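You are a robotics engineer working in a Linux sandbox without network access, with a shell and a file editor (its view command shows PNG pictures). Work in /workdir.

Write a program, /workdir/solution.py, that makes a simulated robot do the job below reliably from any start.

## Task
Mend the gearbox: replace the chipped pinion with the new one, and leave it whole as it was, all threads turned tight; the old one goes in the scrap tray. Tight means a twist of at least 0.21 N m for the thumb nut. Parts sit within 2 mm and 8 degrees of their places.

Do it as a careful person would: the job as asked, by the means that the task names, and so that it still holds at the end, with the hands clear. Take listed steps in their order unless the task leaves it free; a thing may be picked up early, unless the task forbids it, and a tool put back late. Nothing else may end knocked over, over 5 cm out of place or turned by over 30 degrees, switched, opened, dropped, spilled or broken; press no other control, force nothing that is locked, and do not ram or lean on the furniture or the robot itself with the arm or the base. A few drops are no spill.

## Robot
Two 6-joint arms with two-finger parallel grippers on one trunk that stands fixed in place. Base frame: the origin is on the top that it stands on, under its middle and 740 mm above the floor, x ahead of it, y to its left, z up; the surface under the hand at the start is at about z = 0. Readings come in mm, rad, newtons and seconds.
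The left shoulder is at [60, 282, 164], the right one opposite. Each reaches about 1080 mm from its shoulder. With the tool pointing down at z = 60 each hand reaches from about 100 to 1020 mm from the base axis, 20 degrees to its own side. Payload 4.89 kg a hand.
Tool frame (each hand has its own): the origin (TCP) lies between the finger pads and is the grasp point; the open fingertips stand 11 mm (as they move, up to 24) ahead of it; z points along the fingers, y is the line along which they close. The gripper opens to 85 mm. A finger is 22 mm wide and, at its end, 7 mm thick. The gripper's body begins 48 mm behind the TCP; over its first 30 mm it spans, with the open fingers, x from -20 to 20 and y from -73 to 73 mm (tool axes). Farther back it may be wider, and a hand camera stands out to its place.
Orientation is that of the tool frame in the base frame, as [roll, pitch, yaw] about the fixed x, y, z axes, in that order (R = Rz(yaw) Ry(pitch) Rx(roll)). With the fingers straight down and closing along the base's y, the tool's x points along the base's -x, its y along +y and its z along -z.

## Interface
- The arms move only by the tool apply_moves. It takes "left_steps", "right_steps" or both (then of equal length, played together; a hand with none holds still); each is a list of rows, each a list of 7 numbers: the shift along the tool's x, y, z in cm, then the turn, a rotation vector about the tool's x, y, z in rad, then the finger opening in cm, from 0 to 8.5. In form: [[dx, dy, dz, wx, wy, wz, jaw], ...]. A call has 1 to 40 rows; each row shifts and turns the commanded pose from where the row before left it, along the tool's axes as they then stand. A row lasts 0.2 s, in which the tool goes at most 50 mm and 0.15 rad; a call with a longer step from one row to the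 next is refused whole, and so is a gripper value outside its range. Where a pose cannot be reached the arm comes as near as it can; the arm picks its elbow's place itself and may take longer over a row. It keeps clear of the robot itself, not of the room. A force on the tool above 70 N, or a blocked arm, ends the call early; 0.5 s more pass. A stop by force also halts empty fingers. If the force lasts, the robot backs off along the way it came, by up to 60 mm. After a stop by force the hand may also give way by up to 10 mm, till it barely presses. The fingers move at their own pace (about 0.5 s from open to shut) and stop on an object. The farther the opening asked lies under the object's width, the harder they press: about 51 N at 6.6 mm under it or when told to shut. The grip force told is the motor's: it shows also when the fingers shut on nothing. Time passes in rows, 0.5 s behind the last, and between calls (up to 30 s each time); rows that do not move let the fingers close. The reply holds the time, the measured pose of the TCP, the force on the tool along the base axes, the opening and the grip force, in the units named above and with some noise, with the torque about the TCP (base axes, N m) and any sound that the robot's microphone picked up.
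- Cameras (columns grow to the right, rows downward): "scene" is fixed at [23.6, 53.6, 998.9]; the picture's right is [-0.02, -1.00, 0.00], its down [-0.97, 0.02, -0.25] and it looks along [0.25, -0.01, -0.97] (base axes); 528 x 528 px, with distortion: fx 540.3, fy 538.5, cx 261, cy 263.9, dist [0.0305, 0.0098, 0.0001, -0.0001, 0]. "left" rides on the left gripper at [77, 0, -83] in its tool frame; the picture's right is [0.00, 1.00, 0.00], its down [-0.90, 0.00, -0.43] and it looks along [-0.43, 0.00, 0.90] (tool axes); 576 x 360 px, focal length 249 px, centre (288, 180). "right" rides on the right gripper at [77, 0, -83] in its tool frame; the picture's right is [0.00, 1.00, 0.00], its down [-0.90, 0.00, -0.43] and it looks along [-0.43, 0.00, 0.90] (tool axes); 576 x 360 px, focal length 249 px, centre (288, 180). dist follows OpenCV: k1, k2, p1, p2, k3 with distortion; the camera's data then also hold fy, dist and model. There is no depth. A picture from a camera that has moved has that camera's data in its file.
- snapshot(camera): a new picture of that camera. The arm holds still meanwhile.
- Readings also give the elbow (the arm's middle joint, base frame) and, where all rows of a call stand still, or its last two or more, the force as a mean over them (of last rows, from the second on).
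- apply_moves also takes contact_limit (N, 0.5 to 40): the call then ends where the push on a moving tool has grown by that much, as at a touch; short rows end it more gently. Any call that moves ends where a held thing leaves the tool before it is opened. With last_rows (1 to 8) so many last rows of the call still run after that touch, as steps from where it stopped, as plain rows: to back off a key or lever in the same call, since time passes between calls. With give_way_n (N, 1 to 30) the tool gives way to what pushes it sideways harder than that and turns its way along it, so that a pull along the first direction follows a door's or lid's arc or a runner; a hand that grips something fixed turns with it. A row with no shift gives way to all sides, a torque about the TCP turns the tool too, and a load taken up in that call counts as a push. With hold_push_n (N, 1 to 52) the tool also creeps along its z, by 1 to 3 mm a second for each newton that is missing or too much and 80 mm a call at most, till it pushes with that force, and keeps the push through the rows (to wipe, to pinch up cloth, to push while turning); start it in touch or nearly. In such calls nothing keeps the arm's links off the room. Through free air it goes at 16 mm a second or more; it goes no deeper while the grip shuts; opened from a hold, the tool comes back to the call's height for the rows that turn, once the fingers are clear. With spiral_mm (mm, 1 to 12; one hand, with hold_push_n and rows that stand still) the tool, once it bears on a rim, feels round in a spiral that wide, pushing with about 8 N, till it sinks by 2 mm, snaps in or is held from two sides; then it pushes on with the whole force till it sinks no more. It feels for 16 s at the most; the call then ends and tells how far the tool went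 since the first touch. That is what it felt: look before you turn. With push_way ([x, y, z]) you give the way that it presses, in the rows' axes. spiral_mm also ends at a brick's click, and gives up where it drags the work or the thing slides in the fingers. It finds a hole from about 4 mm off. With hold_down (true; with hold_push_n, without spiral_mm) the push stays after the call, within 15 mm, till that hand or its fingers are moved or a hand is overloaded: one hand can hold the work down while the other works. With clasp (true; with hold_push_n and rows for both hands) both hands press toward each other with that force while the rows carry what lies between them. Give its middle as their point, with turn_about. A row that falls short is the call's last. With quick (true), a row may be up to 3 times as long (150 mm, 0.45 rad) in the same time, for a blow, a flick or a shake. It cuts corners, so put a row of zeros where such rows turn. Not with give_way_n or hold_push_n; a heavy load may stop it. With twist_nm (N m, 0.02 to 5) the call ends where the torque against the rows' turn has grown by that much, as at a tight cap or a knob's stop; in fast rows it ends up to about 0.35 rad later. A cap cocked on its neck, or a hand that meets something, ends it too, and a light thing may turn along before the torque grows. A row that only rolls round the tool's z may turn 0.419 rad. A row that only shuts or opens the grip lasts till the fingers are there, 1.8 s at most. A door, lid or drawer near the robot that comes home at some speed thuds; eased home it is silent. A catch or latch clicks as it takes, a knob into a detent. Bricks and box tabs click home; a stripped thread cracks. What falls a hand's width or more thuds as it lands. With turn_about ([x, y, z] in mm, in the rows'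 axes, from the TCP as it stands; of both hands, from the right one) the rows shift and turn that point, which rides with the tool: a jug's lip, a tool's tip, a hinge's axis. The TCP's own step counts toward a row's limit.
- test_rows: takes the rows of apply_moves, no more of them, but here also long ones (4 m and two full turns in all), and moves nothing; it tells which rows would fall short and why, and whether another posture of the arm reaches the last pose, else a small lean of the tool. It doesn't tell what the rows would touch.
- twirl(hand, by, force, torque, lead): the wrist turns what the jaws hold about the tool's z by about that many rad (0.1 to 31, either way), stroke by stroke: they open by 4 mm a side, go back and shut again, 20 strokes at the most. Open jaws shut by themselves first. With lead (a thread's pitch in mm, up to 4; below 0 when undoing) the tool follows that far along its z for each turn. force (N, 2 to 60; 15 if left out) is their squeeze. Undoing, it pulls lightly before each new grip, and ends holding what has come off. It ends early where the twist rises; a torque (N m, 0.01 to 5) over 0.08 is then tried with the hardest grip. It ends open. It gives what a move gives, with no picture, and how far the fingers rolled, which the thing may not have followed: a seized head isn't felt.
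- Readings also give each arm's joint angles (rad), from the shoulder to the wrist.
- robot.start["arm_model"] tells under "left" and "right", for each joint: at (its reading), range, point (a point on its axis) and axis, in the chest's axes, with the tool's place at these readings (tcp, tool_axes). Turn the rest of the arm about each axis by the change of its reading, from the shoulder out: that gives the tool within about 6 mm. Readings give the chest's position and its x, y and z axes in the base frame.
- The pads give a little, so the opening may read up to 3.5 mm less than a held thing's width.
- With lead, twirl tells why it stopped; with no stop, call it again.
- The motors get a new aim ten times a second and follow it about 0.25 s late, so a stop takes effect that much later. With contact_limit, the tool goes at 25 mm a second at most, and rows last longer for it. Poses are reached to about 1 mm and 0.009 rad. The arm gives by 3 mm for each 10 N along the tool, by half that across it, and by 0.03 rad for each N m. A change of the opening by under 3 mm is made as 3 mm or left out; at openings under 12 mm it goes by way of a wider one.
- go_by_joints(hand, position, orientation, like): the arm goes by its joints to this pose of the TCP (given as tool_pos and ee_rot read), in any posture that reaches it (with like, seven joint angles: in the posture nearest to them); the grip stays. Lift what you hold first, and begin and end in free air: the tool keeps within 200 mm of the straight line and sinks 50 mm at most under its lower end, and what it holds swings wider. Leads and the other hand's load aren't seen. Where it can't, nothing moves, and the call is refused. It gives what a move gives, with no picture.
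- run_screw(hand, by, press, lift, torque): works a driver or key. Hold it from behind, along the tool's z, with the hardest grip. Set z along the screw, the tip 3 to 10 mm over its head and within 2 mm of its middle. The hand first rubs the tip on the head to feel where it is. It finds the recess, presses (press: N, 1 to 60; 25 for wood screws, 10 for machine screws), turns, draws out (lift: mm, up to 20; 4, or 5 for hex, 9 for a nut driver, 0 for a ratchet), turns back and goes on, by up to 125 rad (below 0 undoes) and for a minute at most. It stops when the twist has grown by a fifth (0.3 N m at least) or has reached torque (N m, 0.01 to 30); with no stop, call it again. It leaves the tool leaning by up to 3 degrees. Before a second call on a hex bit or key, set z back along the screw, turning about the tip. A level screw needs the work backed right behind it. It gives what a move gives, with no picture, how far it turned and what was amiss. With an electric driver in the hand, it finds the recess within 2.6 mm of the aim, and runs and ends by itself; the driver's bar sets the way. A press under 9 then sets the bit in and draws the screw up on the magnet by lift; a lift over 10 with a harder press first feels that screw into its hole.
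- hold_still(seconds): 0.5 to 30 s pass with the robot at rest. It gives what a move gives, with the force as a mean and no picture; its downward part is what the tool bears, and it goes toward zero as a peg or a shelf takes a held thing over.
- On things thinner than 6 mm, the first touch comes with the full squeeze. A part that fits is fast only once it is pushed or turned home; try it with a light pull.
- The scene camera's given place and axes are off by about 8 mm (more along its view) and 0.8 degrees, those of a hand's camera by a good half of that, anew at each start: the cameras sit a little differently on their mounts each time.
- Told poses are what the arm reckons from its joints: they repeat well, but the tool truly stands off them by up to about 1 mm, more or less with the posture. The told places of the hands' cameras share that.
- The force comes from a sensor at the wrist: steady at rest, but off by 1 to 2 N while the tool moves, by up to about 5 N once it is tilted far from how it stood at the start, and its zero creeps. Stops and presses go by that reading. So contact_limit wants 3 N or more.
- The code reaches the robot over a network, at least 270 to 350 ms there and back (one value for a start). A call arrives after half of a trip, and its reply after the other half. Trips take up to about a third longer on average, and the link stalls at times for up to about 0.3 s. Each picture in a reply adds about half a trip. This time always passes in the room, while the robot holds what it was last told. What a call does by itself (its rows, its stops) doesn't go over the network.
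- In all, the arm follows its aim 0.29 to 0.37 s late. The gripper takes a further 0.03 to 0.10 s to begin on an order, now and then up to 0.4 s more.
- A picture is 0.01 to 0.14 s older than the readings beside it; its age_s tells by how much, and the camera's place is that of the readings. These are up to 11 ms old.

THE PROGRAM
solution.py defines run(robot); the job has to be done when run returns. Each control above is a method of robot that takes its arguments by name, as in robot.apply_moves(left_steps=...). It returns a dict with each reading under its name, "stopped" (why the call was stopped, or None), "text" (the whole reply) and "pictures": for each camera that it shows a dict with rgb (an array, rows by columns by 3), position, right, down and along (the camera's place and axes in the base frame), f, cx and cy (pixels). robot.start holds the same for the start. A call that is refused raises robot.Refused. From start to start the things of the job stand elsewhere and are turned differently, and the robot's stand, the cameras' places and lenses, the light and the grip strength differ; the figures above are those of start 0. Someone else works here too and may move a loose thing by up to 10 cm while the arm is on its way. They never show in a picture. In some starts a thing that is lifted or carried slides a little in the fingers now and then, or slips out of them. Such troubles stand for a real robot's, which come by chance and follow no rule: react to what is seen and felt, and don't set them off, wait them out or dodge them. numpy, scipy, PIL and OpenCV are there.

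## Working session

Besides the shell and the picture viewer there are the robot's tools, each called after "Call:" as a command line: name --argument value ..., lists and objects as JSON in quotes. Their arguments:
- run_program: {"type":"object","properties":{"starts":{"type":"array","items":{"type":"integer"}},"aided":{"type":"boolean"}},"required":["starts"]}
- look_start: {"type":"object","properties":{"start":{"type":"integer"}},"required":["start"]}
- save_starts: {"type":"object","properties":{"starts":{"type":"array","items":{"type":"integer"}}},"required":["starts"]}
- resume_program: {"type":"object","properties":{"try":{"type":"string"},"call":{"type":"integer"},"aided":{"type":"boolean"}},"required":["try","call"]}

Start 0 reads:
clock: 0.0
left_tool_pos: [522.9, 286.8, 304.2]
left_ee_rot: [3.142, 0.0, 3.142]
left_force: [0.1, -0.1, 0.2]
left_wrist_torque: [0.01, 0.01, 0.01]
left_gripper_width: 85.2
left_finger_force: 0.1
left_joint angles: [-0.002, -0.063, 0.0, 1.742, 1.677, 1.571, -0.002]
left_elbow: [33.2, 413.0, 587.9]
right_tool_pos: [463.4, -106.3, 367.1]
right_ee_rot: [3.141, 0.002, 3.141]
right_force: [-0.3, -0.1, 0.2]
right_wrist_torque: [0.01, -0.05, 0.0]
right_gripper_width: 85.2
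right_finger_force: 0.0
right_joint angles: [0.396, 0.003, 0.0, 1.517, 1.522, 1.571, 0.396]
right_elbow: [58.0, -413.0, 589.0]
chest position: [0.1, -0.1, 164.0]
chest axes: [[1.0, 0.0, 0.0], [0.0, 1.0, 0.0], [0.0, 0.0, 1.0]]
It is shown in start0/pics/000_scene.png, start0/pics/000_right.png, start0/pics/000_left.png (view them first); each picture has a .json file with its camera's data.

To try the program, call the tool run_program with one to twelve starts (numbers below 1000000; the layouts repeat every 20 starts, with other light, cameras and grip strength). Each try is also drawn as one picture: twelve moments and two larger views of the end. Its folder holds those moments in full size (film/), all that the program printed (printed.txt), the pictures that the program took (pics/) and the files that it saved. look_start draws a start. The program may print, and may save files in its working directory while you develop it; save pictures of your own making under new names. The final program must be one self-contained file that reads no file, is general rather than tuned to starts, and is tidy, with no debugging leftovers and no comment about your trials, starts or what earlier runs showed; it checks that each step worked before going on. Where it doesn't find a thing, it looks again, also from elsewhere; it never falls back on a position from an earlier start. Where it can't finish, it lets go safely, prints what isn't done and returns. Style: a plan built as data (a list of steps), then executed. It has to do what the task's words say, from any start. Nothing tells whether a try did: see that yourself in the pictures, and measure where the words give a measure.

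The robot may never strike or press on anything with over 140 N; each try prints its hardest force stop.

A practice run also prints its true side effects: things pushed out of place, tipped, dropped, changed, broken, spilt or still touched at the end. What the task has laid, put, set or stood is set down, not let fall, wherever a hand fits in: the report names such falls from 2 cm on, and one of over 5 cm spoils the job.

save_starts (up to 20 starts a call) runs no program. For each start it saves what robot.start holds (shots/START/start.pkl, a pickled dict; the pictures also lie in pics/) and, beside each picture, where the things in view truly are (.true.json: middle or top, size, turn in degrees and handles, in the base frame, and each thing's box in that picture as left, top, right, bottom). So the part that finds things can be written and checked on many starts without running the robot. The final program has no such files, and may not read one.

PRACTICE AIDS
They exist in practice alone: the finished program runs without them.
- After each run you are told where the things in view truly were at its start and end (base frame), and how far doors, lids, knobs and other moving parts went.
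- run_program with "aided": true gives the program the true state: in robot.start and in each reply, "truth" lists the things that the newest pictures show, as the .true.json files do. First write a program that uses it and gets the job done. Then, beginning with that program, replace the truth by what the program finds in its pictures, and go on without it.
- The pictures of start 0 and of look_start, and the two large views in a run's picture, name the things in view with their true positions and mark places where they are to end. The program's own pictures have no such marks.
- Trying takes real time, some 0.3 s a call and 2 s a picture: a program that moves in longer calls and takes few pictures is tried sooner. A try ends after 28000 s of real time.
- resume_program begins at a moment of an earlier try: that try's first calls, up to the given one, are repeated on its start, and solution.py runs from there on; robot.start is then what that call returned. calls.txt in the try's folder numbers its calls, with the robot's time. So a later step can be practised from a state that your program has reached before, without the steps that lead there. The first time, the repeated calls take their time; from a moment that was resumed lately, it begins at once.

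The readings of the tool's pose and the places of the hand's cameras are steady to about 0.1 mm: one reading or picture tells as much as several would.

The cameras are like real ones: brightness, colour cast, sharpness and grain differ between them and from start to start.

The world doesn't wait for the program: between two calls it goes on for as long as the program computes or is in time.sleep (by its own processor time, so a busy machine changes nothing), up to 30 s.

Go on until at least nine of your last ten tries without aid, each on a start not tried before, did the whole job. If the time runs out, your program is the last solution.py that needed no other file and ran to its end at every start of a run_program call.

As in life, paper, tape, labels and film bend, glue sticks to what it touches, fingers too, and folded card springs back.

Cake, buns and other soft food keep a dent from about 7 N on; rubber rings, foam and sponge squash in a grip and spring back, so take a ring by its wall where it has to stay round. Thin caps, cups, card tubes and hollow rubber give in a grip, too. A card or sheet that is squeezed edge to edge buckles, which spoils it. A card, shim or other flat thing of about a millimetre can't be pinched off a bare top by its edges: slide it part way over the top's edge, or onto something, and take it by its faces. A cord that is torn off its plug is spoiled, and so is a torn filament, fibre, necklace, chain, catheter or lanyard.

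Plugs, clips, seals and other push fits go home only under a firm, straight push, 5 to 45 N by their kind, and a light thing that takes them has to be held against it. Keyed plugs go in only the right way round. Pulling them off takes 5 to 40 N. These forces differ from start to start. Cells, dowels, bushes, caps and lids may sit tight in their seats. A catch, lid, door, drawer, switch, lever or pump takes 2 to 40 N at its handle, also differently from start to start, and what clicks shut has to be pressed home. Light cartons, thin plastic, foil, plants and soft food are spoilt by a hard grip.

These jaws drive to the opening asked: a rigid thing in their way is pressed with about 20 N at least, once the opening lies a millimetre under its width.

```bash
cd /workdir; ls -laR . | head -50; cat start0/pics/*.json; nproc; free -g; python3 -c "import cv2, scipy, numpy; print(cv2.__version__, scipy.__version__, numpy.__version__)"
```

```text
.:
total 16
drwxr-xr-x  4 agent agent 4096 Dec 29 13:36 .
drwxr-xr-x 22 root  root  4096 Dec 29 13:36 ..
drwxr-xr-x  2 agent agent 4096 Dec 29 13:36 pics
drwxr-xr-x  3 agent agent 4096 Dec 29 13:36 start0

./pics:
total 8
drwxr-xr-x 2 agent agent 4096 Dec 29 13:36 .
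drwxr-xr-x 4 agent agent 4096 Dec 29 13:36 ..

./start0:
total 12
drwxr-xr-x 3 agent agent 4096 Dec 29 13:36 .
drwxr-xr-x 4 agent agent 4096 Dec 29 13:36 ..
drwxr-xr-x 2 agent agent 4096 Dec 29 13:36 pics

./start0/pics:
total 944
drwxr-xr-x 2 agent agent   4096 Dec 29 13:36 .
drwxr-xr-x 3 agent agent   4096 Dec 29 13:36 ..
-rw-r--r-- 1 agent agent    191 Jan  1  1970 000_left.json
-rw-r--r-- 1 agent agent 292626 Jan  1  1970 000_left.png
-rw-r--r-- 1 agent agent    191 Jan  1  1970 000_right.json
-rw-r--r-- 1 agent agent 263522 Jan  1  1970 000_right.png
-rw-r--r-- 1 agent agent    272 Jan  1  1970 000_scene.json
-rw-r--r-- 1 agent agent 384022 Jan  1  1970 000_scene.png
{"position": [446.6, 286.8, 386.6], "right": [-0.0001, 1.0, -0.0001], "down": [0.9028, 0.0001, 0.4302], "along": [0.4302, -0.0, -0.9028], "f": 248.9, "cx": 288.0, "cy": 180.0, "age_s": 0.023}{"position": [385.7, -107.4, 451.0], "right": [0.0003, 1.0, 0.0011], "down": [0.902, -0.0007, 0.4318], "along": [0.4318, 0.0009, -0.902], "f": 248.9, "cx": 288.0, "cy": 180.0, "age_s": 0.034}{"position": [23.6, 53.6, 998.9], "right": [-0.0203, -0.9998, 0.0], "down": [-0.9685, 0.0197, -0.2484], "along": [0.2483, -0.0051, -0.9687], "f": 540.3, "cx": 261.0, "cy": 263.9, "fy": 538.5, "dist": [0.0305, 0.0098, 0.0001, -0.0001, 0], "model": "radial", "age_s": 0.082}2
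               total        used        free      shared  buff/cache   available
Mem:               3           0           3           0           0           3
Swap:              0           0           0
4.12.0 1.16.1 2.3.5
```

View /workdir/start0/pics/000_scene.png

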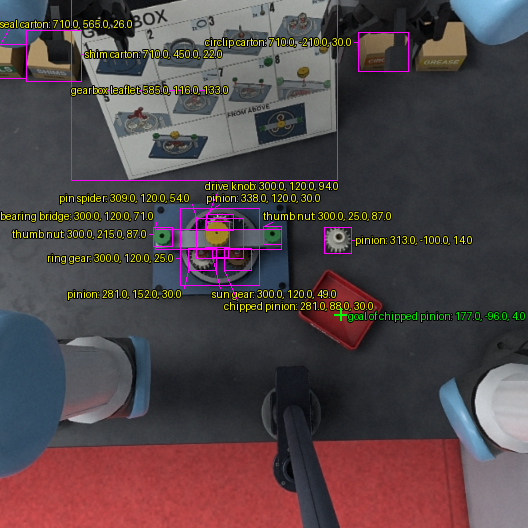

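View /workdir/start0/pics/000_right.png

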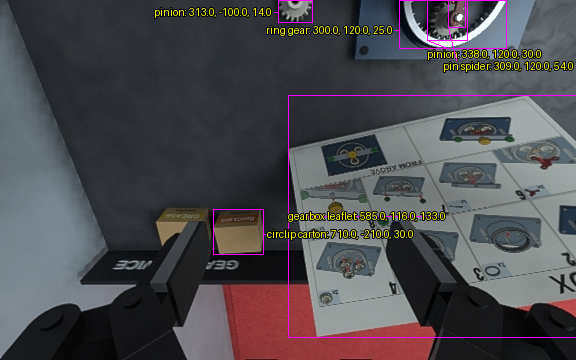

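View /workdir/start0/pics/000_left.png

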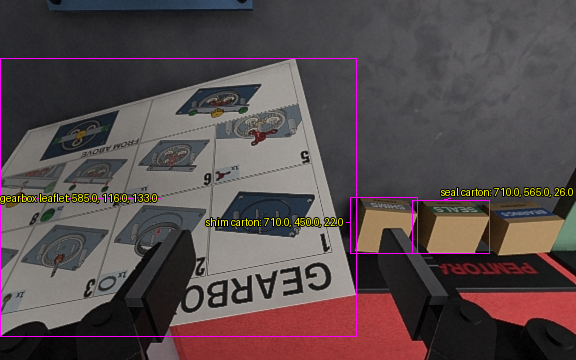

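Call:
save_starts --starts '[0,1,2,3,4,5,6,7,8,9,10,11,12,13,14,15,16,17,18,19]'

```text
shots/0: start.pkl, pics/000_scene.true.json, pics/000_right.true.json, pics/000_left.true.json
shots/1: start.pkl, pics/000_scene.true.json, pics/000_right.true.json, pics/000_left.true.json
shots/2: start.pkl, pics/000_scene.true.json, pics/000_right.true.json, pics/000_left.true.json
shots/3: start.pkl, pics/000_scene.true.json, pics/000_right.true.json, pics/000_left.true.json
shots/4: start.pkl, pics/000_scene.true.json, pics/000_right.true.json, pics/000_left.true.json
shots/5: start.pkl, pics/000_scene.true.json, pics/000_right.true.json, pics/000_left.true.json
shots/6: start.pkl, pics/000_scene.true.json, pics/000_right.true.json, pics/000_left.true.json
shots/7: start.pkl, pics/000_scene.true.json, pics/000_right.true.json, pics/000_left.true.json
shots/8: start.pkl, pics/000_scene.true.json, pics/000_right.true.json, pics/000_left.true.json
shots/9: start.pkl, pics/000_scene.true.json, pics/000_right.true.json, pics/000_left.true.json
shots/10: start.pkl, pics/000_scene.true.json, pics/000_right.true.json, pics/000_left.true.json
shots/11: start.pkl, pics/000_scene.true.json, pics/000_right.true.json, pics/000_left.true.json
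shots/12: start.pkl, pics/000_scene.true.json, pics/000_right.true.json, pics/000_left.true.json
shots/13: start.pkl, pics/000_scene.true.json, pics/000_right.true.json, pics/000_left.true.json
shots/14: start.pkl, pics/000_scene.true.json, pics/000_right.true.json, pics/000_left.true.json
shots/15: start.pkl, pics/000_scene.true.json, pics/000_right.true.json, pics/000_left.true.json
shots/16: start.pkl, pics/000_scene.true.json, pics/000_right.true.json, pics/000_left.true.json
shots/17: start.pkl, pics/000_scene.true.json, pics/000_right.true.json, pics/000_left.true.json
shots/18: start.pkl, pics/000_scene.true.json, pics/000_right.true.json, pics/000_left.true.json
shots/19: start.pkl, pics/000_scene.true.json, pics/000_right.true.json, pics/000_left.true.json
```

```bash
cd /workdir; ls -R shots/0; python3 -c "
import json,pickle
d=json.load(open('shots/0/pics/000_scene.true.json'))
print(type(d))
for x in (d if isinstance(d,list) else d.items()): print(x)
s=pickle.load(open('shots/0/start.pkl','rb'))
for k,v in s.items():
    if k!='pictures': print(k,':',v)
print({k:{a:(b if a!='rgb' else b.shape) for a,b in v.items()} for k,v in s['pictures'].items()})
"
```

```text
shots/0:
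pics
start.pkl

shots/0/pics:
000_left.json
000_left.png
000_left.true.json
000_right.json
000_right.png
000_right.true.json
000_scene.json
000_scene.png
000_scene.true.json
<class 'dict'>
('time_s', 0.0)
('things', [{'name': 'ring gear', 'centre': [300.0, 120.0, 25.0], 'size': [144.0, 144.0, 18.0], 'yaw': -90.0, 'tilt': 0, 'foot_top_z': [16.0, 34.0], 'box': [180, 208, 259, 285]}, {'name': 'sun gear', 'centre': [300.0, 120.0, 49.0], 'size': [34.0, 34.0, 86.0], 'yaw': -90.0, 'tilt': 0, 'foot_top_z': [6.0, 92.0], 'box': [212, 249, 228, 257]}, {'name': 'pinion', 'centre': [313.0, -100.0, 14.0], 'size': [50.0, 49.0, 28.0], 'yaw': 110.0, 'tilt': 0, 'foot_top_z': [0.0, 28.0], 'box': [324, 227, 351, 253]}, {'name': 'pinion', 'centre': [338.0, 120.0, 30.0], 'size': [50.0, 49.0, 28.0], 'yaw': 10.0, 'tilt': 0, 'foot_top_z': [16.0, 44.0], 'box': [206, 214, 233, 230]}, {'name': 'pinion', 'centre': [281.0, 152.0, 30.0], 'size': [50.0, 49.0, 28.0], 'yaw': 130.0, 'tilt': 0, 'foot_top_z': [16.0, 44.0], 'box': [188, 248, 216, 270]}, {'name': 'pin spider', 'centre': [309.0, 120.0, 54.0], 'size': [84.0, 75.0, 20.0], 'yaw': -90.0, 'tilt': 0, 'foot_top_z': [44.0, 64.0], 'box': [196, 218, 243, 258]}, {'name': 'bearing bridge', 'centre': [300.0, 120.0, 71.0], 'size': [220.0, 30.0, 10.0], 'yaw': -90.0, 'tilt': 0, 'foot_top_z': [66.0, 76.0], 'box': [155, 229, 281, 249]}, {'name': 'thumb nut', 'centre': [300.0, 215.0, 87.0], 'size': [30.0, 30.0, 21.0], 'yaw': -90.0, 'tilt': 0, 'foot_top_z': [76.0, 97.0], 'box': [153, 227, 172, 246]}, {'name': 'thumb nut', 'centre': [300.0, 25.0, 87.0], 'size': [30.0, 30.0, 21.0], 'yaw': -90.0, 'tilt': 0, 'foot_top_z': [76.0, 97.0], 'box': [263, 226, 281, 244]}, {'name': 'drive knob', 'centre': [300.0, 120.0, 94.0], 'size': [42.0, 42.0, 28.0], 'yaw': -90.0, 'tilt':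 0, 'foot_top_z': [80.0, 108.0], 'box': [205, 221, 229, 247]}, {'name': 'chipped pinion', 'centre': [281.0, 88.0, 30.0], 'size': [50.0, 49.0, 28.0], 'yaw': -110.0, 'tilt': 0, 'foot_top_z': [16.0, 44.0], 'box': [224, 248, 251, 270]}, {'name': 'scrap tray', 'top': [177.0, -96.0, 4.0], 'size': [114.0, 94.0], 'yaw': -125.0}, {'name': 'gearbox leaflet', 'centre': [585.0, 116.0, 133.0], 'size': [420.0, 193.0, 265.0], 'yaw': -77.0, 'tilt': 0, 'foot_top_z': [0.0, 265.0], 'box': [71, -6, 337, 180]}, {'name': 'shim carton', 'centre': [710.0, 450.0, 22.0], 'size': [85.0, 85.0, 44.0], 'yaw': -96.0, 'tilt': 0, 'foot_top_z': [0.0, 44.0], 'box': [26, 30, 81, 81]}, {'name': 'circlip carton', 'centre': [710.0, -210.0, 30.0], 'size': [85.0, 65.0, 60.0], 'yaw': -86.0, 'tilt': 0, 'foot_top_z': [0.0, 60.0], 'box': [358, 32, 408, 71]}, {'name': 'seal carton', 'centre': [710.0, 565.0, 26.0], 'size': [85.0, 75.0, 52.0], 'yaw': -91.0, 'tilt': 0, 'foot_top_z': [0.0, 52.0], 'box': [-10, 44, 26, 78]}])
stopped : None
text : clock: 0.0
left_tool_pos: [522.9, 286.8, 304.2]
left_ee_rot: [3.142, 0.0, 3.142]
left_force: [0.1, -0.1, 0.2]
left_wrist_torque: [0.01, 0.01, 0.01]
left_gripper_width: 85.2
left_finger_force: 0.1
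left_joint angles: [-0.002, -0.063, 0.0, 1.742, 1.677, 1.571, -0.002]
left_elbow: [33.2, 413.0, 587.9]
right_tool_pos: [463.4, -106.3, 367.1]
right_ee_rot: [3.141, 0.002, 3.141]
right_force: [-0.3, -0.1, 0.2]
right_wrist_torque: [0.01, -0.05, 0.0]
right_gripper_width: 85.2
right_finger_force: 0.0
right_joint angles: [0.396, 0.003, 0.0, 1.517, 1.522, 1.571, 0.396]
right_elbow: [58.0, -413.0, 589.0]
chest position: [0.1, -0.1, 164.0]
chest axes: [[1.0, 0.0, 0.0], [0.0, 1.0, 0.0], [0.0, 0.0, 1.0]]
clock : 0.0
left_tool_pos : [522.9, 286.8, 304.2]
left_ee_rot : [3.142, 0.0, 3.142]
left_force : [0.1, -0.1, 0.2]
left_wrist_torque : [0.01, 0.01, 0.01]
left_gripper_width : 85.2
left_finger_force : 0.1
left_joint angles : [-0.002, -0.063, 0.0, 1.742, 1.677, 1.571, -0.002]
left_elbow : [33.2, 413.0, 587.9]
right_tool_pos : [463.4, -106.3, 367.1]
right_ee_rot : [3.141, 0.002, 3.141]
right_force : [-0.3, -0.1, 0.2]
right_wrist_torque : [0.01, -0.05, 0.0]
right_gripper_width : 85.2
right_finger_force : 0.0
right_joint angles : [0.396, 0.003, 0.0, 1.517, 1.522, 1.571, 0.396]
right_elbow : [58.0, -413.0, 589.0]
chest position : [0.1, -0.1, 164.0]
chest axes : [[1.0, 0.0, 0.0], [0.0, 1.0, 0.0], [0.0, 0.0, 1.0]]
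arm_model : {'left': {'at': [-0.00209, -0.06353, 0.00017, 1.74149, 1.67761, 1.57045, -0.00192], 'range': [[-2.96706, 2.96706], [-1.65806, 1.95477], [0.0, 0.0], [0.03491, 2.86234], [-1.15192, 4.76475], [-2.96706, 2.96706], [-3.05433, 3.05433]], 'point': [[60.0, 420.0, 0.0], [60.3, 282.0, 0.0], [60.3, 282.0, 0.0], [33.0, 412.9, 424.2], [422.8, 413.8, 382.3], [423.1, 286.8, 382.3], [523.0, 287.0, 282.2]], 'axis': [[0.0, 0.0, -1.0], [-0.0021, 1.0, 0.0], [0.0, 0.0, 0.0], [-0.0021, 1.0, 0.0], [0.0021, -1.0, 0.0], [1.0, 0.0021, -0.0004], [0.0004, 0.0004, 1.0]], 'slides': [False, False, False, False, False, False, False], 'tcp': [523.0, 286.9, 140.2], 'tool_axes': [[-1.0, -0.0002, 0.0004], [-0.0002, 1.0, -0.0004], [-0.0004, -0.0004, -1.0]]}, 'right': {'at': [0.39549, 0.00262, 0.0, 1.51704, 1.52105, 1.5708, 0.39584], 'range': [[-2.96706, 2.96706], [-1.65806, 1.95477], [0.0, 0.0], [0.03491, 2.86234], [-1.15192, 4.76475], [-2.96706, 2.96706], [-3.05433, 3.05433]], 'point': [[60.0, -420.0, 0.0], [6.8, -292.7, 0.0], [6.8, -292.7, 0.0], [58.3, -413.1, 425.0], [419.6, -262.2, 445.1], [370.7, -145.1, 445.1], [463.1, -106.5, 345.2]], 'axis': [[0.0, 0.0, 1.0], [-0.3853, 0.9228, 0.0], [0.0, 0.0, 0.0], [-0.3853, 0.9228, 0.0], [0.3853, -0.9228, 0.0], [-0.9228, -0.3853, -0.0015], [0.0014, 0.0006, -1.0]], 'slides': [False, False, False, False, False, False, False], 'tcp': [463.3, -106.4, 203.2], 'tool_axes': [[-1.0, 0.0003, -0.0014], [0.0003, 1.0, 0.0006], [0.0014, 0.0006, -1.0]]}}
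{'scene': {'position': array([ 23.6,  53.6, 998.9]), 'right': array([-0.0203, -0.9998,  0.    ]), 'down': array([-0.9685,  0.0197, -0.2484]), 'along': array([ 0.2483, -0.0051, -0.9687]), 'f': 540.3, 'cx': 261.0, 'cy': 263.9, 'fy': 538.5, 'dist': array([ 0.0305,  0.0098,  0.0001, -0.0001,  0.    ]), 'model': 'radial', 'age_s': 0.082, 'rgb': (528, 528, 3)}, 'right': {'position': array([ 385.7, -107.4,  451. ]), 'right': array([3.0e-04, 1.0e+00, 1.1e-03]), 'down': array([ 9.020e-01, -7.000e-04,  4.318e-01]), 'along': array([ 4.318e-01,  9.000e-04, -9.020e-01]), 'f': 248.9, 'cx': 288.0, 'cy': 180.0, 'age_s': 0.034, 'rgb': (360, 576, 3)}, 'left': {'position': array([446.6, 286.8, 386.6]), 'right': array([-1.e-04,  1.e+00, -1.e-04]), 'down': array([9.028e-01, 1.000e-04, 4.302e-01]), 'along': array([ 0.4302, -0.    , -0.9028]), 'f': 248.9, 'cx': 288.0, 'cy': 180.0, 'age_s': 0.023, 'rgb': (360, 576, 3)}}
```

```bash
cd /workdir; python3 -c "
import json,pickle
for i in range(20):
    d=json.load(open(f'shots/{i}/pics/000_scene.true.json'))
    s=pickle.load(open(f'shots/{i}/start.pkl','rb'))
    print('---',i, s['left_tool_pos'], s['right_tool_pos'], s['chest position'], s['pictures']['scene']['position'], s['pictures']['scene']['f'], s['pictures']['left']['f'])
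    for t in d['things']:
        if 'carton' in t['name']: continue
        print('   ',t['name'], t.get('centre',t.get('top')), t['size'], t['yaw'])
" | cut -c1-150 > /tmp/all.txt; head -60 /tmp/all.txt; python3 -c "
from PIL import Image
W=Image.new('RGB',(528*4,528*3))
for i in range(12):
    W.paste(Image.open(f'shots/{i}/pics/000_scene.png'),((i%4)*528,(i//4)*528))
W.save('/tmp/m0.png')
W=Image.new('RGB',(528*4,528*2))
for i in range(8):
    W.paste(Image.open(f'shots/{i+12}/pics/000_scene.png'),((i%4)*528,(i//4)*528))
W.save('/tmp/m1.png')
"
```

```text
--- 0 [522.9, 286.8, 304.2] [463.4, -106.3, 367.1] [0.1, -0.1, 164.0] [ 23.6  53.6 998.9] 540.3 248.9
    ring gear [300.0, 120.0, 25.0] [144.0, 144.0, 18.0] -90.0
    sun gear [300.0, 120.0, 49.0] [34.0, 34.0, 86.0] -90.0
    pinion [313.0, -100.0, 14.0] [50.0, 49.0, 28.0] 110.0
    pinion [338.0, 120.0, 30.0] [50.0, 49.0, 28.0] 10.0
    pinion [281.0, 152.0, 30.0] [50.0, 49.0, 28.0] 130.0
    pin spider [309.0, 120.0, 54.0] [84.0, 75.0, 20.0] -90.0
    bearing bridge [300.0, 120.0, 71.0] [220.0, 30.0, 10.0] -90.0
    thumb nut [300.0, 215.0, 87.0] [30.0, 30.0, 21.0] -90.0
    thumb nut [300.0, 25.0, 87.0] [30.0, 30.0, 21.0] -90.0
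    drive knob [300.0, 120.0, 94.0] [42.0, 42.0, 28.0] -90.0
    chipped pinion [281.0, 88.0, 30.0] [50.0, 49.0, 28.0] -110.0
    scrap tray [177.0, -96.0, 4.0] [114.0, 94.0] -125.0
    gearbox leaflet [585.0, 116.0, 133.0] [420.0, 193.0, 265.0] -77.0
--- 1 [610.5, 477.0, 321.8] [467.7, -78.8, 365.3] [0.0, 0.1, 163.9] [ -70.7  -15.6 1104.8] 448.7 248.9
    ring gear [200.0, 120.0, 25.0] [144.0, 144.0, 18.0] -90.0
    sun gear [200.0, 120.0, 49.0] [34.0, 34.0, 86.0] -90.0
    pinion [172.0, -82.0, 14.0] [50.0, 49.0, 28.0] 166.0
    pinion [238.0, 120.0, 30.0] [50.0, 49.0, 28.0] 10.0
    pinion [181.0, 152.0, 30.0] [50.0, 49.0, 28.0] 130.0
    pin spider [209.0, 120.0, 54.0] [84.0, 75.0, 20.0] -90.0
    bearing bridge [200.0, 120.0, 71.0] [220.0, 30.0, 10.0] -90.0
    thumb nut [200.0, 215.0, 87.0] [30.0, 30.0, 21.0] -90.0
    thumb nut [200.0, 25.0, 87.0] [30.0, 30.0, 21.0] -90.0
    drive knob [200.0, 120.0, 94.0] [42.0, 42.0, 28.0] -90.0
    chipped pinion [181.0, 88.0, 30.0] [50.0, 49.0, 28.0] -110.0
    scrap tray [157.0, -209.0, 4.0] [114.0, 94.0] -125.0
    gearbox leaflet [471.0, 142.0, 133.0] [420.0, 193.0, 265.0] -92.0
--- 2 [628.7, 332.1, 333.8] [518.2, -215.2, 274.4] [0.1, -0.1, 164.0] [   2.3   47.5 1090.9] 526.4 248.9
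    ring gear [250.0, 70.0, 25.0] [144.0, 144.0, 18.0] -90.0
    sun gear [250.0, 70.0, 49.0] [34.0, 34.0, 86.0] -90.0
    pinion [378.0, 73.0, 14.0] [50.0, 49.0, 28.0] -92.0
    pinion [288.0, 70.0, 30.0] [50.0, 49.0, 28.0] 10.0
    pinion [231.0, 102.0, 30.0] [50.0, 49.0, 28.0] 130.0
    pin spider [259.0, 70.0, 54.0] [84.0, 75.0, 20.0] -90.0
    bearing bridge [250.0, 70.0, 71.0] [220.0, 30.0, 10.0] -90.0
    thumb nut [250.0, 165.0, 87.0] [30.0, 30.0, 21.0] -90.0
    thumb nut [250.0, -25.0, 87.0] [30.0, 30.0, 21.0] -90.0
    drive knob [250.0, 70.0, 94.0] [42.0, 42.0, 28.0] -90.0
    chipped pinion [231.0, 37.0, 30.0] [50.0, 49.0, 28.0] -110.0
    scrap tray [164.0, -222.0, 4.0] [114.0, 94.0] -69.0
    gearbox leaflet [523.0, 53.0, 133.0] [420.0, 193.0, 265.0] -88.0
--- 3 [577.4, 353.6, 352.4] [542.9, -141.6, 297.1] [0.0, 0.2, 164.0] [ -27.8   40.2 1053.5] 515.6 248.9
    ring gear [300.0, 120.0, 25.0] [144.0, 144.0, 18.0] -90.0
    sun gear [300.0, 120.0, 49.0] [34.0, 34.0, 86.0] -90.0
    pinion [206.0, -92.0, 14.0] [50.0, 49.0, 28.0] 23.0
    pinion [338.0, 120.0, 30.0] [50.0, 49.0, 28.0] 10.0
    pinion [281.0, 152.0, 30.0] [50.0, 49.0, 28.0] 130.0
    pin spider [309.0, 120.0, 54.0] [84.0, 75.0, 20.0] -90.0
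    bearing bridge [300.0, 120.0, 71.0] [220.0, 30.0, 10.0] -90.0
    thumb nut [300.0, 215.0, 87.0] [30.0, 30.0, 21.0] -90.0
    thumb nut [300.0, 25.0, 87.0] [30.0, 30.0, 21.0] -90.0
    drive knob [300.0, 120.0, 94.0] [42.0, 42.0, 28.0] -90.0
    chipped pinion [281.0, 87.0, 30.0] [50.0, 49.0, 28.0] -110.0
    scrap tray [336.0, -195.0, 4.0] [114.0, 94.0] -39.0
    gearbox leaflet [552.0, 24.0, 133.0] [420.0, 193.0, 265.0] -93.0
    scrap tray [336.0, -195.0, 15.0] [120.0, 100.0, 30.0] -39.0
--- 4 [529.2, 335.5, 341.6] [546.4, -126.5, 353.8] [0.0, -0.0, 163.9] [108.7 835.7 496.6] 704.8 248.9
    ring gear [300.0, 120.0, 25.0] [144.0, 144.0, 18.0] -90.0
    sun gear [300.0, 120.0, 49.0] [34.0, 34.0, 86.0] -90.0
```

View /tmp/m0.png

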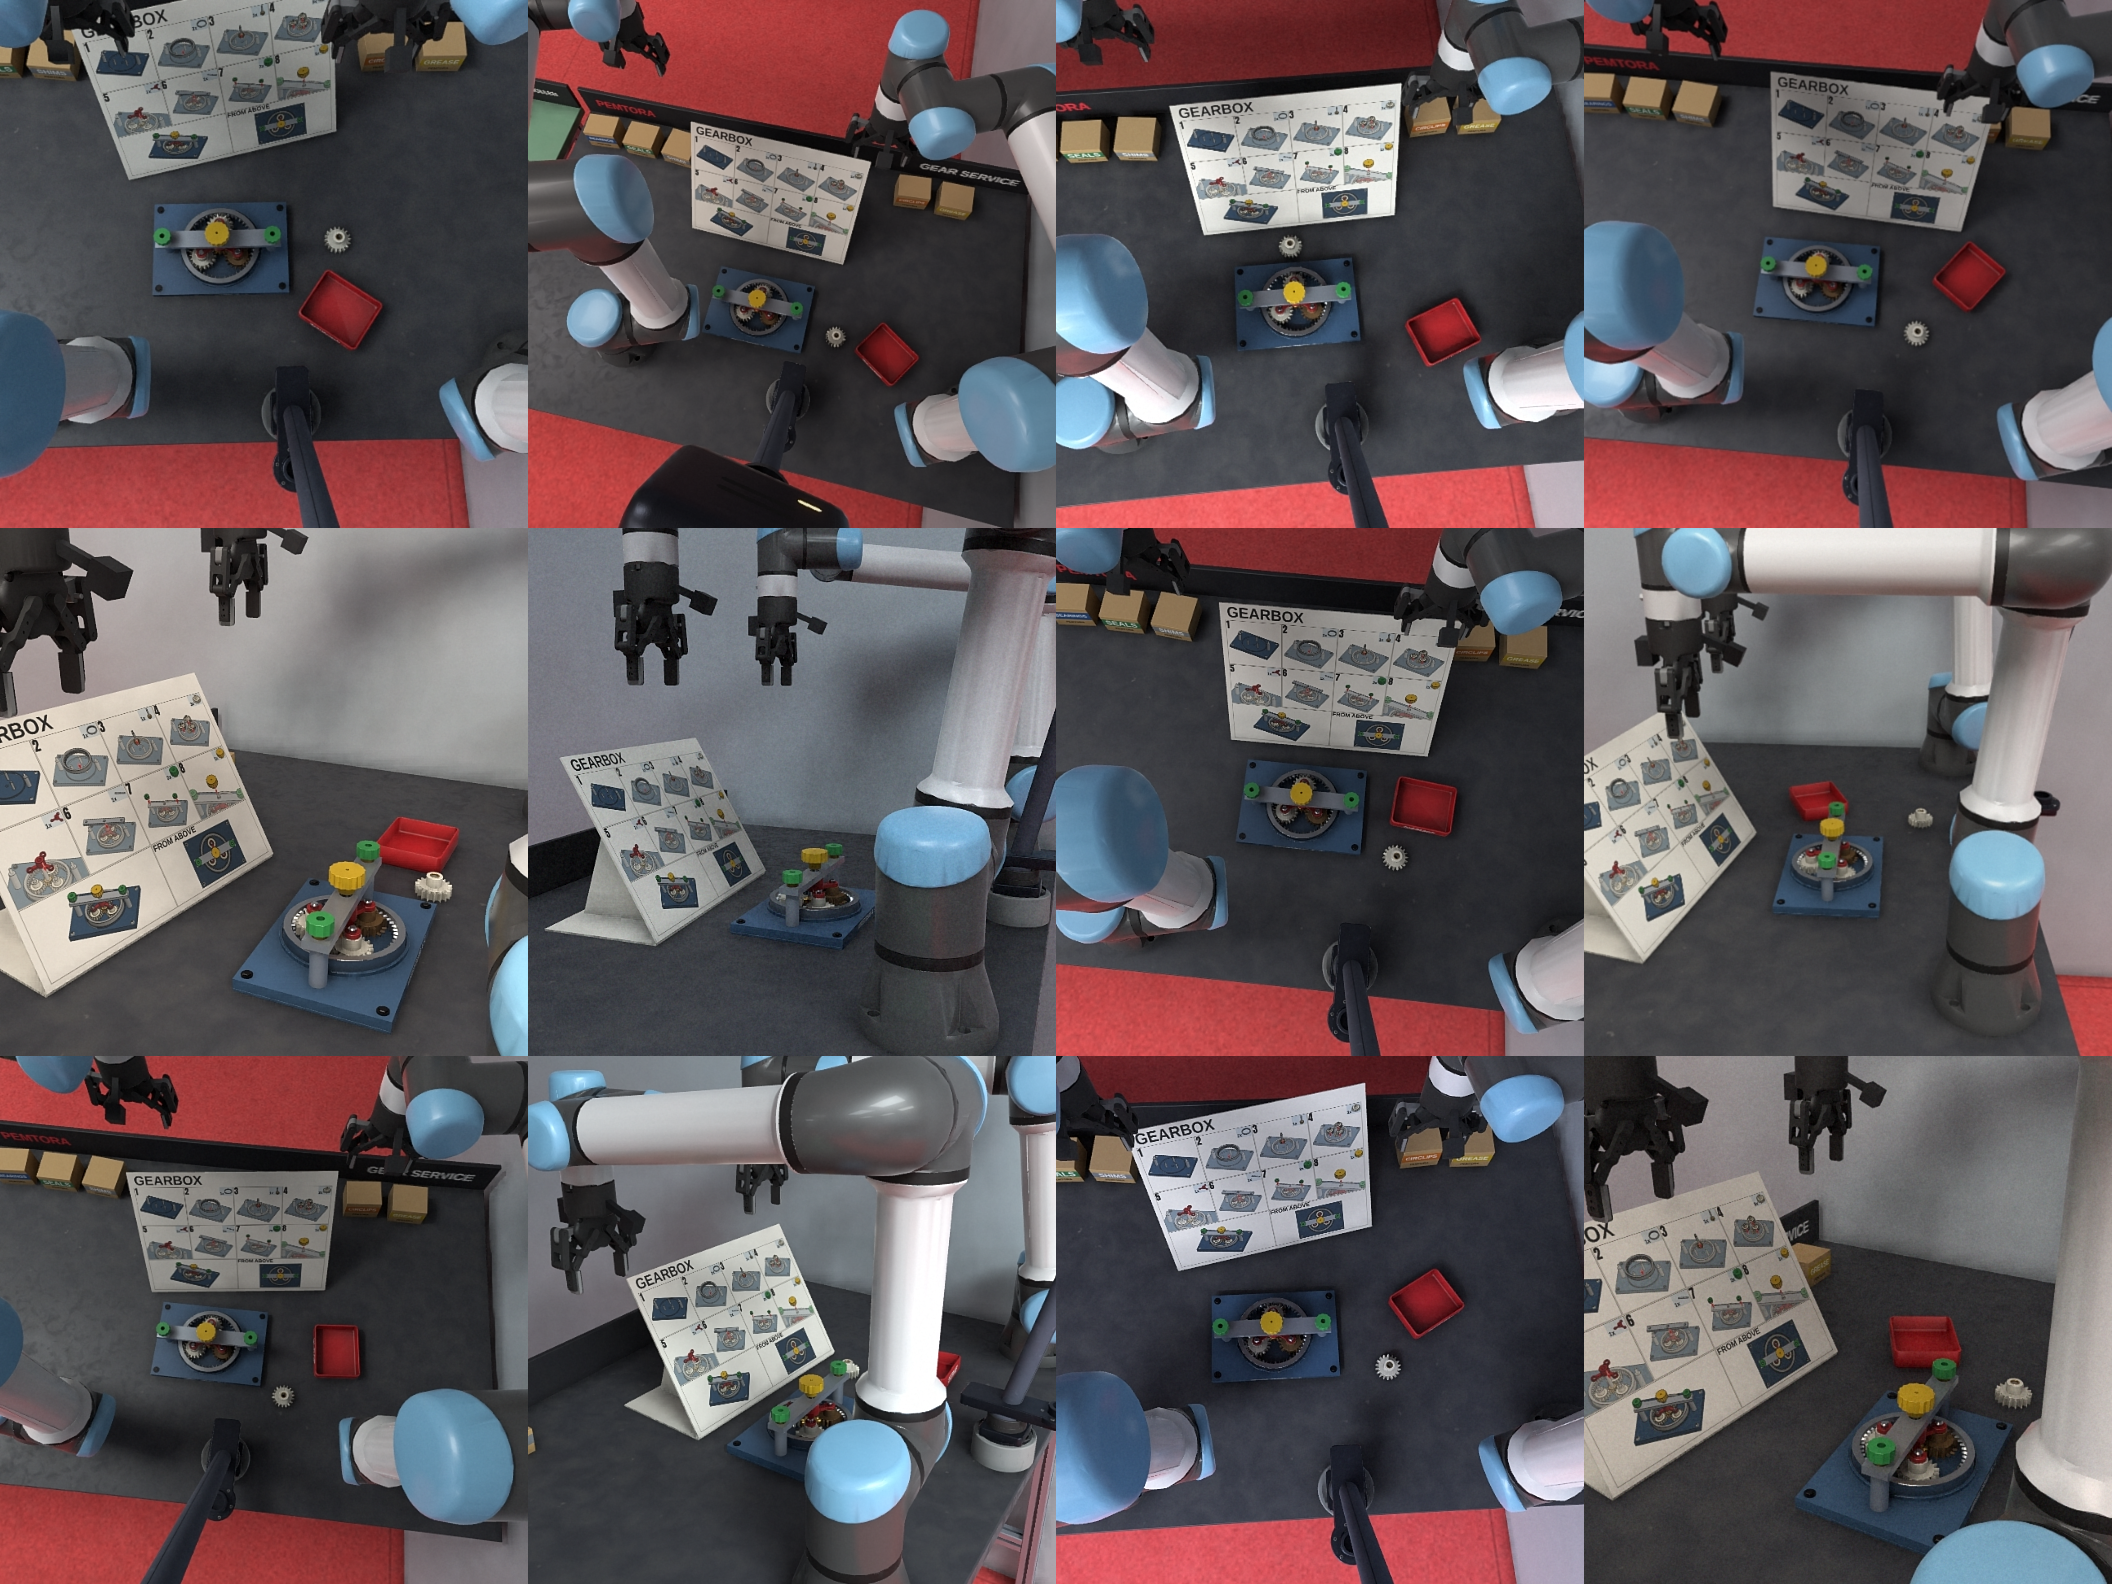

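```bash
cd /workdir; python3 -c "
import json,pickle,numpy as np
for i in range(20):
    T={}
    for c in ['scene','left','right']:
      d=json.load(open(f'shots/{i}/pics/000_{c}.true.json'))
      for t in d['things']:
        p=t.get('centre',t.get('top'))
        n=t['name']
        if n=='pinion' and p[2]<20: n='new'
        T.setdefault(n,{})[tuple(p[:2])]=t['yaw']
    s=pickle.load(open(f'shots/{i}/start.pkl','rb'))
    f=lambda n:' '.join('(%d,%d|%d)'%(k[0],k[1],v) for k,v in T.get(n,{}).items())
    print(i,'ring',f('ring gear'),'chip',f('chipped pinion'),'new',f('new'),'tray',f('scrap tray'),'leaf',f('gearbox leaflet'),'spider',f('pin spider'),'knob',f('drive knob'),'L',np.round(s['left_tool_pos']),'R',np.round(s['right_tool_pos']), 'cam',np.round(s['pictures']['scene']['position']))
"
```

```text
0 ring (300,120|-90) chip (281,88|-110) new (313,-100|110) tray (177,-96|-125) leaf (585,116|-77) spider (309,120|-90) knob (300,120|-90) L [523. 287. 304.] R [ 463. -106.  367.] cam [ 24.  54. 999.]
1 ring (200,120|-90) chip (181,88|-110) new (172,-82|166) tray (157,-209|-125) leaf (471,142|-92) spider (209,120|-90) knob (200,120|-90) L [610. 477. 322.] R [468. -79. 365.] cam [ -71.  -16. 1105.]
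2 ring (250,70|-90) chip (231,37|-110) new (378,73|-92) tray (164,-222|-69) leaf (523,53|-88) spider (259,70|-90) knob (250,70|-90) L [629. 332. 334.] R [ 518. -215.  274.] cam [   2.   48. 1091.]
3 ring (300,120|-90) chip (281,87|-110) new (206,-92|23) tray (336,-195|-39) leaf (552,24|-93) spider (309,120|-90) knob (300,120|-90) L [577. 354. 352.] R [ 543. -142.  297.] cam [ -28.   40. 1054.]
4 ring (300,120|-90) chip (281,88|-110) new (225,-59|123) tray (271,-173|86) leaf (611,109|-103) spider (309,120|-90) knob (300,120|-90) L [529. 336. 342.] R [ 546. -126.  354.] cam [109. 836. 497.]
5 ring (300,120|-90) chip (281,88|-110) new  tray  leaf (566,124|-87) spider (309,120|-90) knob (300,120|-90) L [483. 285. 380.] R [ 463. -108.  380.] cam [ -84. 1165.  377.]
6 ring (300,120|-90) chip (281,87|-110) new (213,-76|-125) tray (323,-125|-97) leaf (531,79|-90) spider (309,120|-90) knob (300,120|-90) L [579. 396. 302.] R [554. -81. 281.] cam [  29.   68. 1039.]
7 ring (300,120|-90) chip (281,88|-110) new (137,-100|-140) tray (356,-158|-67) leaf (606,159|-103) spider (309,120|-90) knob (300,120|-90) L [502. 250. 340.] R [ 540. -152.  321.] cam [ 202. 1195.  678.]
8 ring (250,70|-90) chip (231,37|-110) new (145,-109|61) tray (260,-220|-175) leaf (484,33|-83) spider (259,70|-90) knob (250,70|-90) L [570. 206. 354.] R [ 513. -226.  365.] cam [ -12.  -81. 1042.]
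9 ring (300,120|-90) chip (281,88|-110) new (353,-112|63) tray  leaf (531,25|-94) spider (309,120|-90) knob (300,120|-90) L [560. 325. 305.] R [ 551. -106.  330.] cam [-242. 1030.  691.]
10 ring (300,120|-90) chip (281,87|-110) new (224,-102|95) tray (350,-189|-60) leaf (586,129|-79) spider (309,120|-90) knob (300,120|-90) L [540. 366. 319.] R [ 538. -159.  294.] cam [  25.   70. 1043.]
11 ring (250,70|-90) chip (231,37|-110) new (184,-138|93) tray (348,-213|-62) leaf (586,56|-99) spider (259,70|-90) knob (250,70|-90) L [531. 181. 324.] R [ 521. -204.  283.] cam [ 16. 708. 536.]
12 ring (250,120|-90) chip (231,88|-110) new (222,-65|-67) tray (297,-228|-104) leaf (522,104|-104) spider (259,120|-90) knob (250,120|-90) L [588. 432. 375.] R [554. -92. 338.] cam [ -36.  112. 1087.]
13 ring (300,120|-90) chip (281,88|-110) new (300,-70|13) tray  leaf (619,144|-105) spider (309,120|-90) knob (300,120|-90) L [542. 383. 350.] R [ 541. -149.  339.] cam [179. 937. 447.]
14 ring (300,70|-90) chip (281,37|-110) new (349,-137|-14) tray (173,-179|-45) leaf (542,86|-75) spider (309,70|-90) knob (300,70|-90) L [525. 198. 316.] R [ 509. -236.  366.] cam [ 119. -318.  967.]
15 ring (300,120|-90) chip (281,87|-110) new (249,-34|-18) tray (233,-180|163) leaf (546,158|-73) spider (309,120|-90) knob (300,120|-90) L [493. 268. 376.] R [ 547. -123.  290.] cam [-21.   8. 972.]
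16 ring (300,120|-90) chip (281,88|-110) new (307,-75|-57) tray (384,-211|-56) leaf (578,103|-82) spider (309,120|-90) knob (300,120|-90) L [483. 284. 330.] R [466. -94. 362.] cam [-24. -43. 968.]
17 ring (250,70|-90) chip (231,38|-110) new (297,-146|4) tray (163,-183|-22) leaf (584,26|-78) spider (259,70|-90) knob (250,70|-90) L [582. 180. 303.] R [ 494. -266.  380.] cam [  71.  -41. 1028.]
18 ring (300,120|-90) chip (281,87|-110) new (344,-42|134) tray (312,-224|-114) leaf (602,104|-77) spider (309,120|-90) knob (300,120|-90) L [572. 379. 340.] R [ 536. -166.  312.] cam [-184.    2. 1330.]
19 ring (300,120|-90) chip (281,87|-110) new  tray (353,-186|-103) leaf (615,77|-81) spider (309,120|-90) knob (300,120|-90) L [510. 308. 313.] R [ 544. -136.  291.] cam [-43. 745. 478.]
```

View /tmp/m1.png

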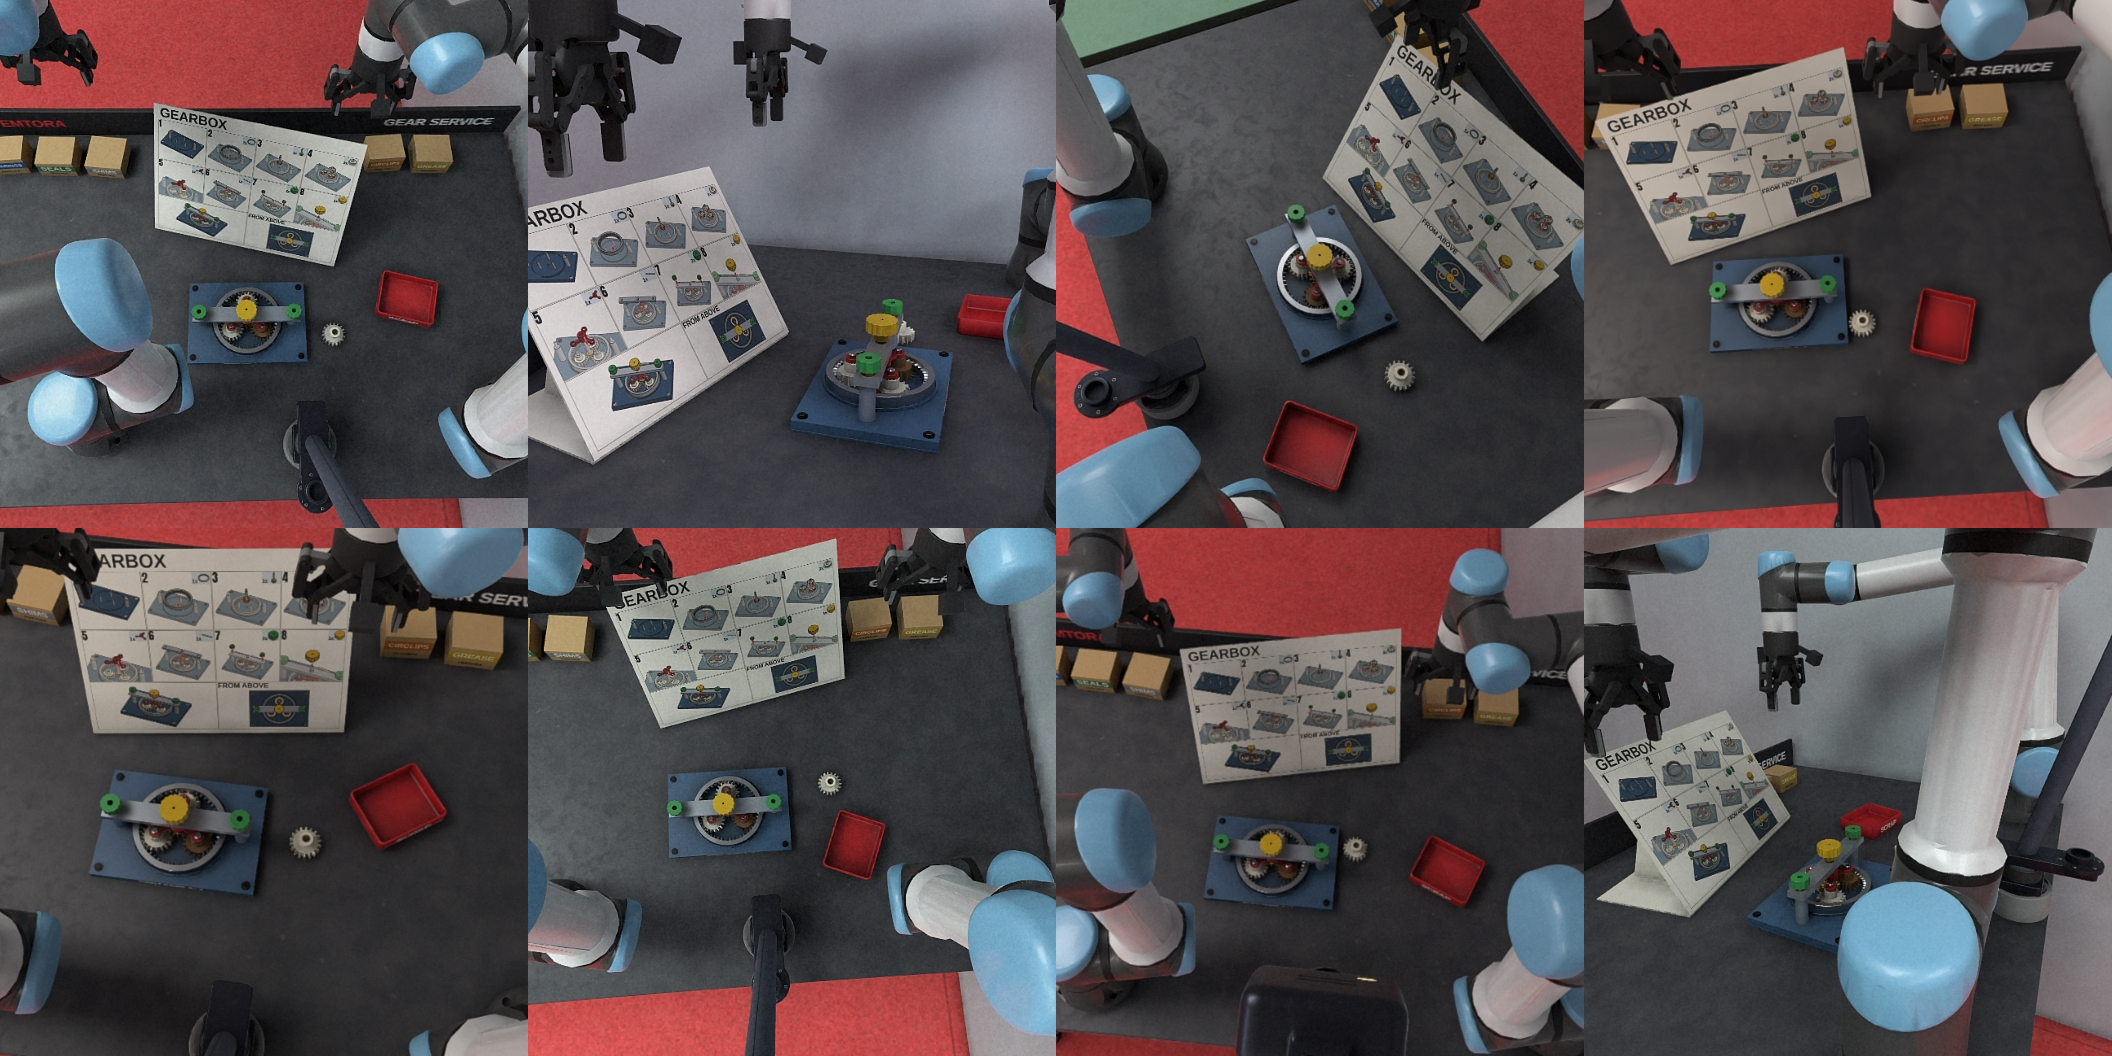

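```bash
mkdir -p /workdir/dev && cd /workdir && cat > dev/base0.py <<'EOF'
import numpy as np, cv2, pickle
from scipy.spatial.transform import Rotation as Rot
def Rof(rpy): return Rot.from_euler('xyz', rpy).as_matrix()
DOWN = np.diag([-1., 1., -1.])
def Rz(a): return Rot.from_euler('z', a, degrees=True).as_matrix()
def Ry(a): return Rot.from_euler('y', a, degrees=True).as_matrix()
def Rx(a): return Rot.from_euler('x', a, degrees=True).as_matrix()
class Arm:
    def __init__(s, robot, hand):
        s.r = robot; s.h = hand; s.last = robot.start; s.jaw = min(85., robot.start[hand+'_gripper_width']); s.sync(); s.n=0
    def sync(s):
        s.p = np.array(s.last[s.h+'_tool_pos'], float); s.R = Rof(s.last[s.h+'_ee_rot'])
    def rows(s, p, R, jaw, step=45., rstep=0.14):
        d = np.asarray(p, float) - s.p
        w = Rot.from_matrix(s.R.T @ R).as_rotvec()
        n = int(max(1, np.ceil(np.linalg.norm(d)/step), np.ceil(np.linalg.norm(w)/rstep)))
        out = []; Rc = s.R
        for i in range(n):
            out.append([float(v) for v in (*(Rc.T @ d / n / 10), *(w/n), jaw/10)])
            Rc = Rc @ Rot.from_rotvec(w/n).as_matrix()
        return out
    def show(s, tag, r=None):
        r = r or s.last; h = s.h
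        print(tag, 't', r['clock'], 'p', r[h+'_tool_pos'], 'rot', r[h+'_ee_rot'], 'F', r[h+'_force'], 'T', r[h+'_wrist_torque'], 'w', r[h+'_gripper_width'], 'g', r[h+'_finger_force'], 'stop', r['stopped'], list(r.get('pictures', {})))
        extra = [l for l in r['text'].split('\n') if not l.startswith(('left_', 'right_', 'chest', 'clock'))]
        if extra: print('    ', extra)
    def go(s, p=None, R=None, jaw=None, step=45., rstep=0.14, pad=0, tag='go', **kw):
        p = s.p if p is None else np.asarray(p, float); R = s.R if R is None else R
        if jaw is not None: s.jaw = jaw
        rows = s.rows(p, R, s.jaw, step, rstep) + [[0,0,0,0,0,0,s.jaw/10]]*pad
        while rows:
            s.last = s.r.apply_moves(**{s.h+'_steps': rows[:40]}, **kw); rows = rows[40:]
            if s.last['stopped']: break
        if s.last['stopped'] or 'hold_push_n' in kw or 'give_way_n' in kw: s.sync()
        else: s.p = p.copy(); s.R = R.copy()
        s.show(tag)
        return s.last
    def snap(s, name, cam=None):
        cam = cam or s.h
        r = s.r.snapshot(camera=cam)
        pic = r['pictures'][cam]
        pickle.dump({'pic': pic, 'p': r.get(s.h+'_tool_pos', s.last[s.h+'_tool_pos']), 'rot': r.get(s.h+'_ee_rot', s.last[s.h+'_ee_rot']), 'truth': r.get('truth')}, open(name+'.pkl', 'wb'))
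        cv2.imwrite(name+'.png', pic['rgb'][..., ::-1])
        return r
EOF
cat > dev/e1.py <<'EOF'
def run(robot):
    a = Arm(robot, 'left')
    print([m for m in dir(robot) if not m.startswith('_')])
    G = np.array([300., 120, 0])
    CAM = np.array([77., 0, -83]); AL = np.array([-0.43, 0, 0.903])
    def look(name, target, dist, R):
        p = np.array(target) - R @ (AL*dist + CAM)
        a.go([a.p[0], a.p[1], max(a.p[2], p[2])]); a.go([p[0], p[1], a.p[2]], R); a.go(p, R, tag=name); r = a.snap(name); return r
    a.go([400, 200, 330], DOWN)
    r = look('v0', G+[0,0,60], 260, DOWN)
    print(r['text']); print(r.keys())
    look('v1', G+[0,0,60], 190, DOWN)
    look('v2', G+[0,0,60], 190, Rz(60)@DOWN)
    look('v3', G+[0,0,60], 190, Rz(-60)@DOWN)
    look('v4', G+[0,0,60], 190, Rz(-90)@DOWN)
    look('v5', G+[0,0,60], 190, Ry(25)@DOWN)
    a.go([a.p[0], a.p[1], 300], DOWN)
    Rl = Rz(13) @ Ry(-25) @ DOWN
    c = np.array([560., 110, 150]); u = Rz(13)@np.array([0,1,0.]); v = Rz(13)@np.array([0.55,0,0.83])
    k=0
    for du, dv in [(110,40),(0,40),(-110,40),(-110,-50),(0,-50),(110,-50)]:
        p = c+u*du+v*dv - Rl @ (AL*170 + CAM)
        a.go(p, Rl); a.snap('l%d'%k); k+=1
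EOF
cat dev/base0.py dev/e1.py > solution.py
```

```text
(no output)
```

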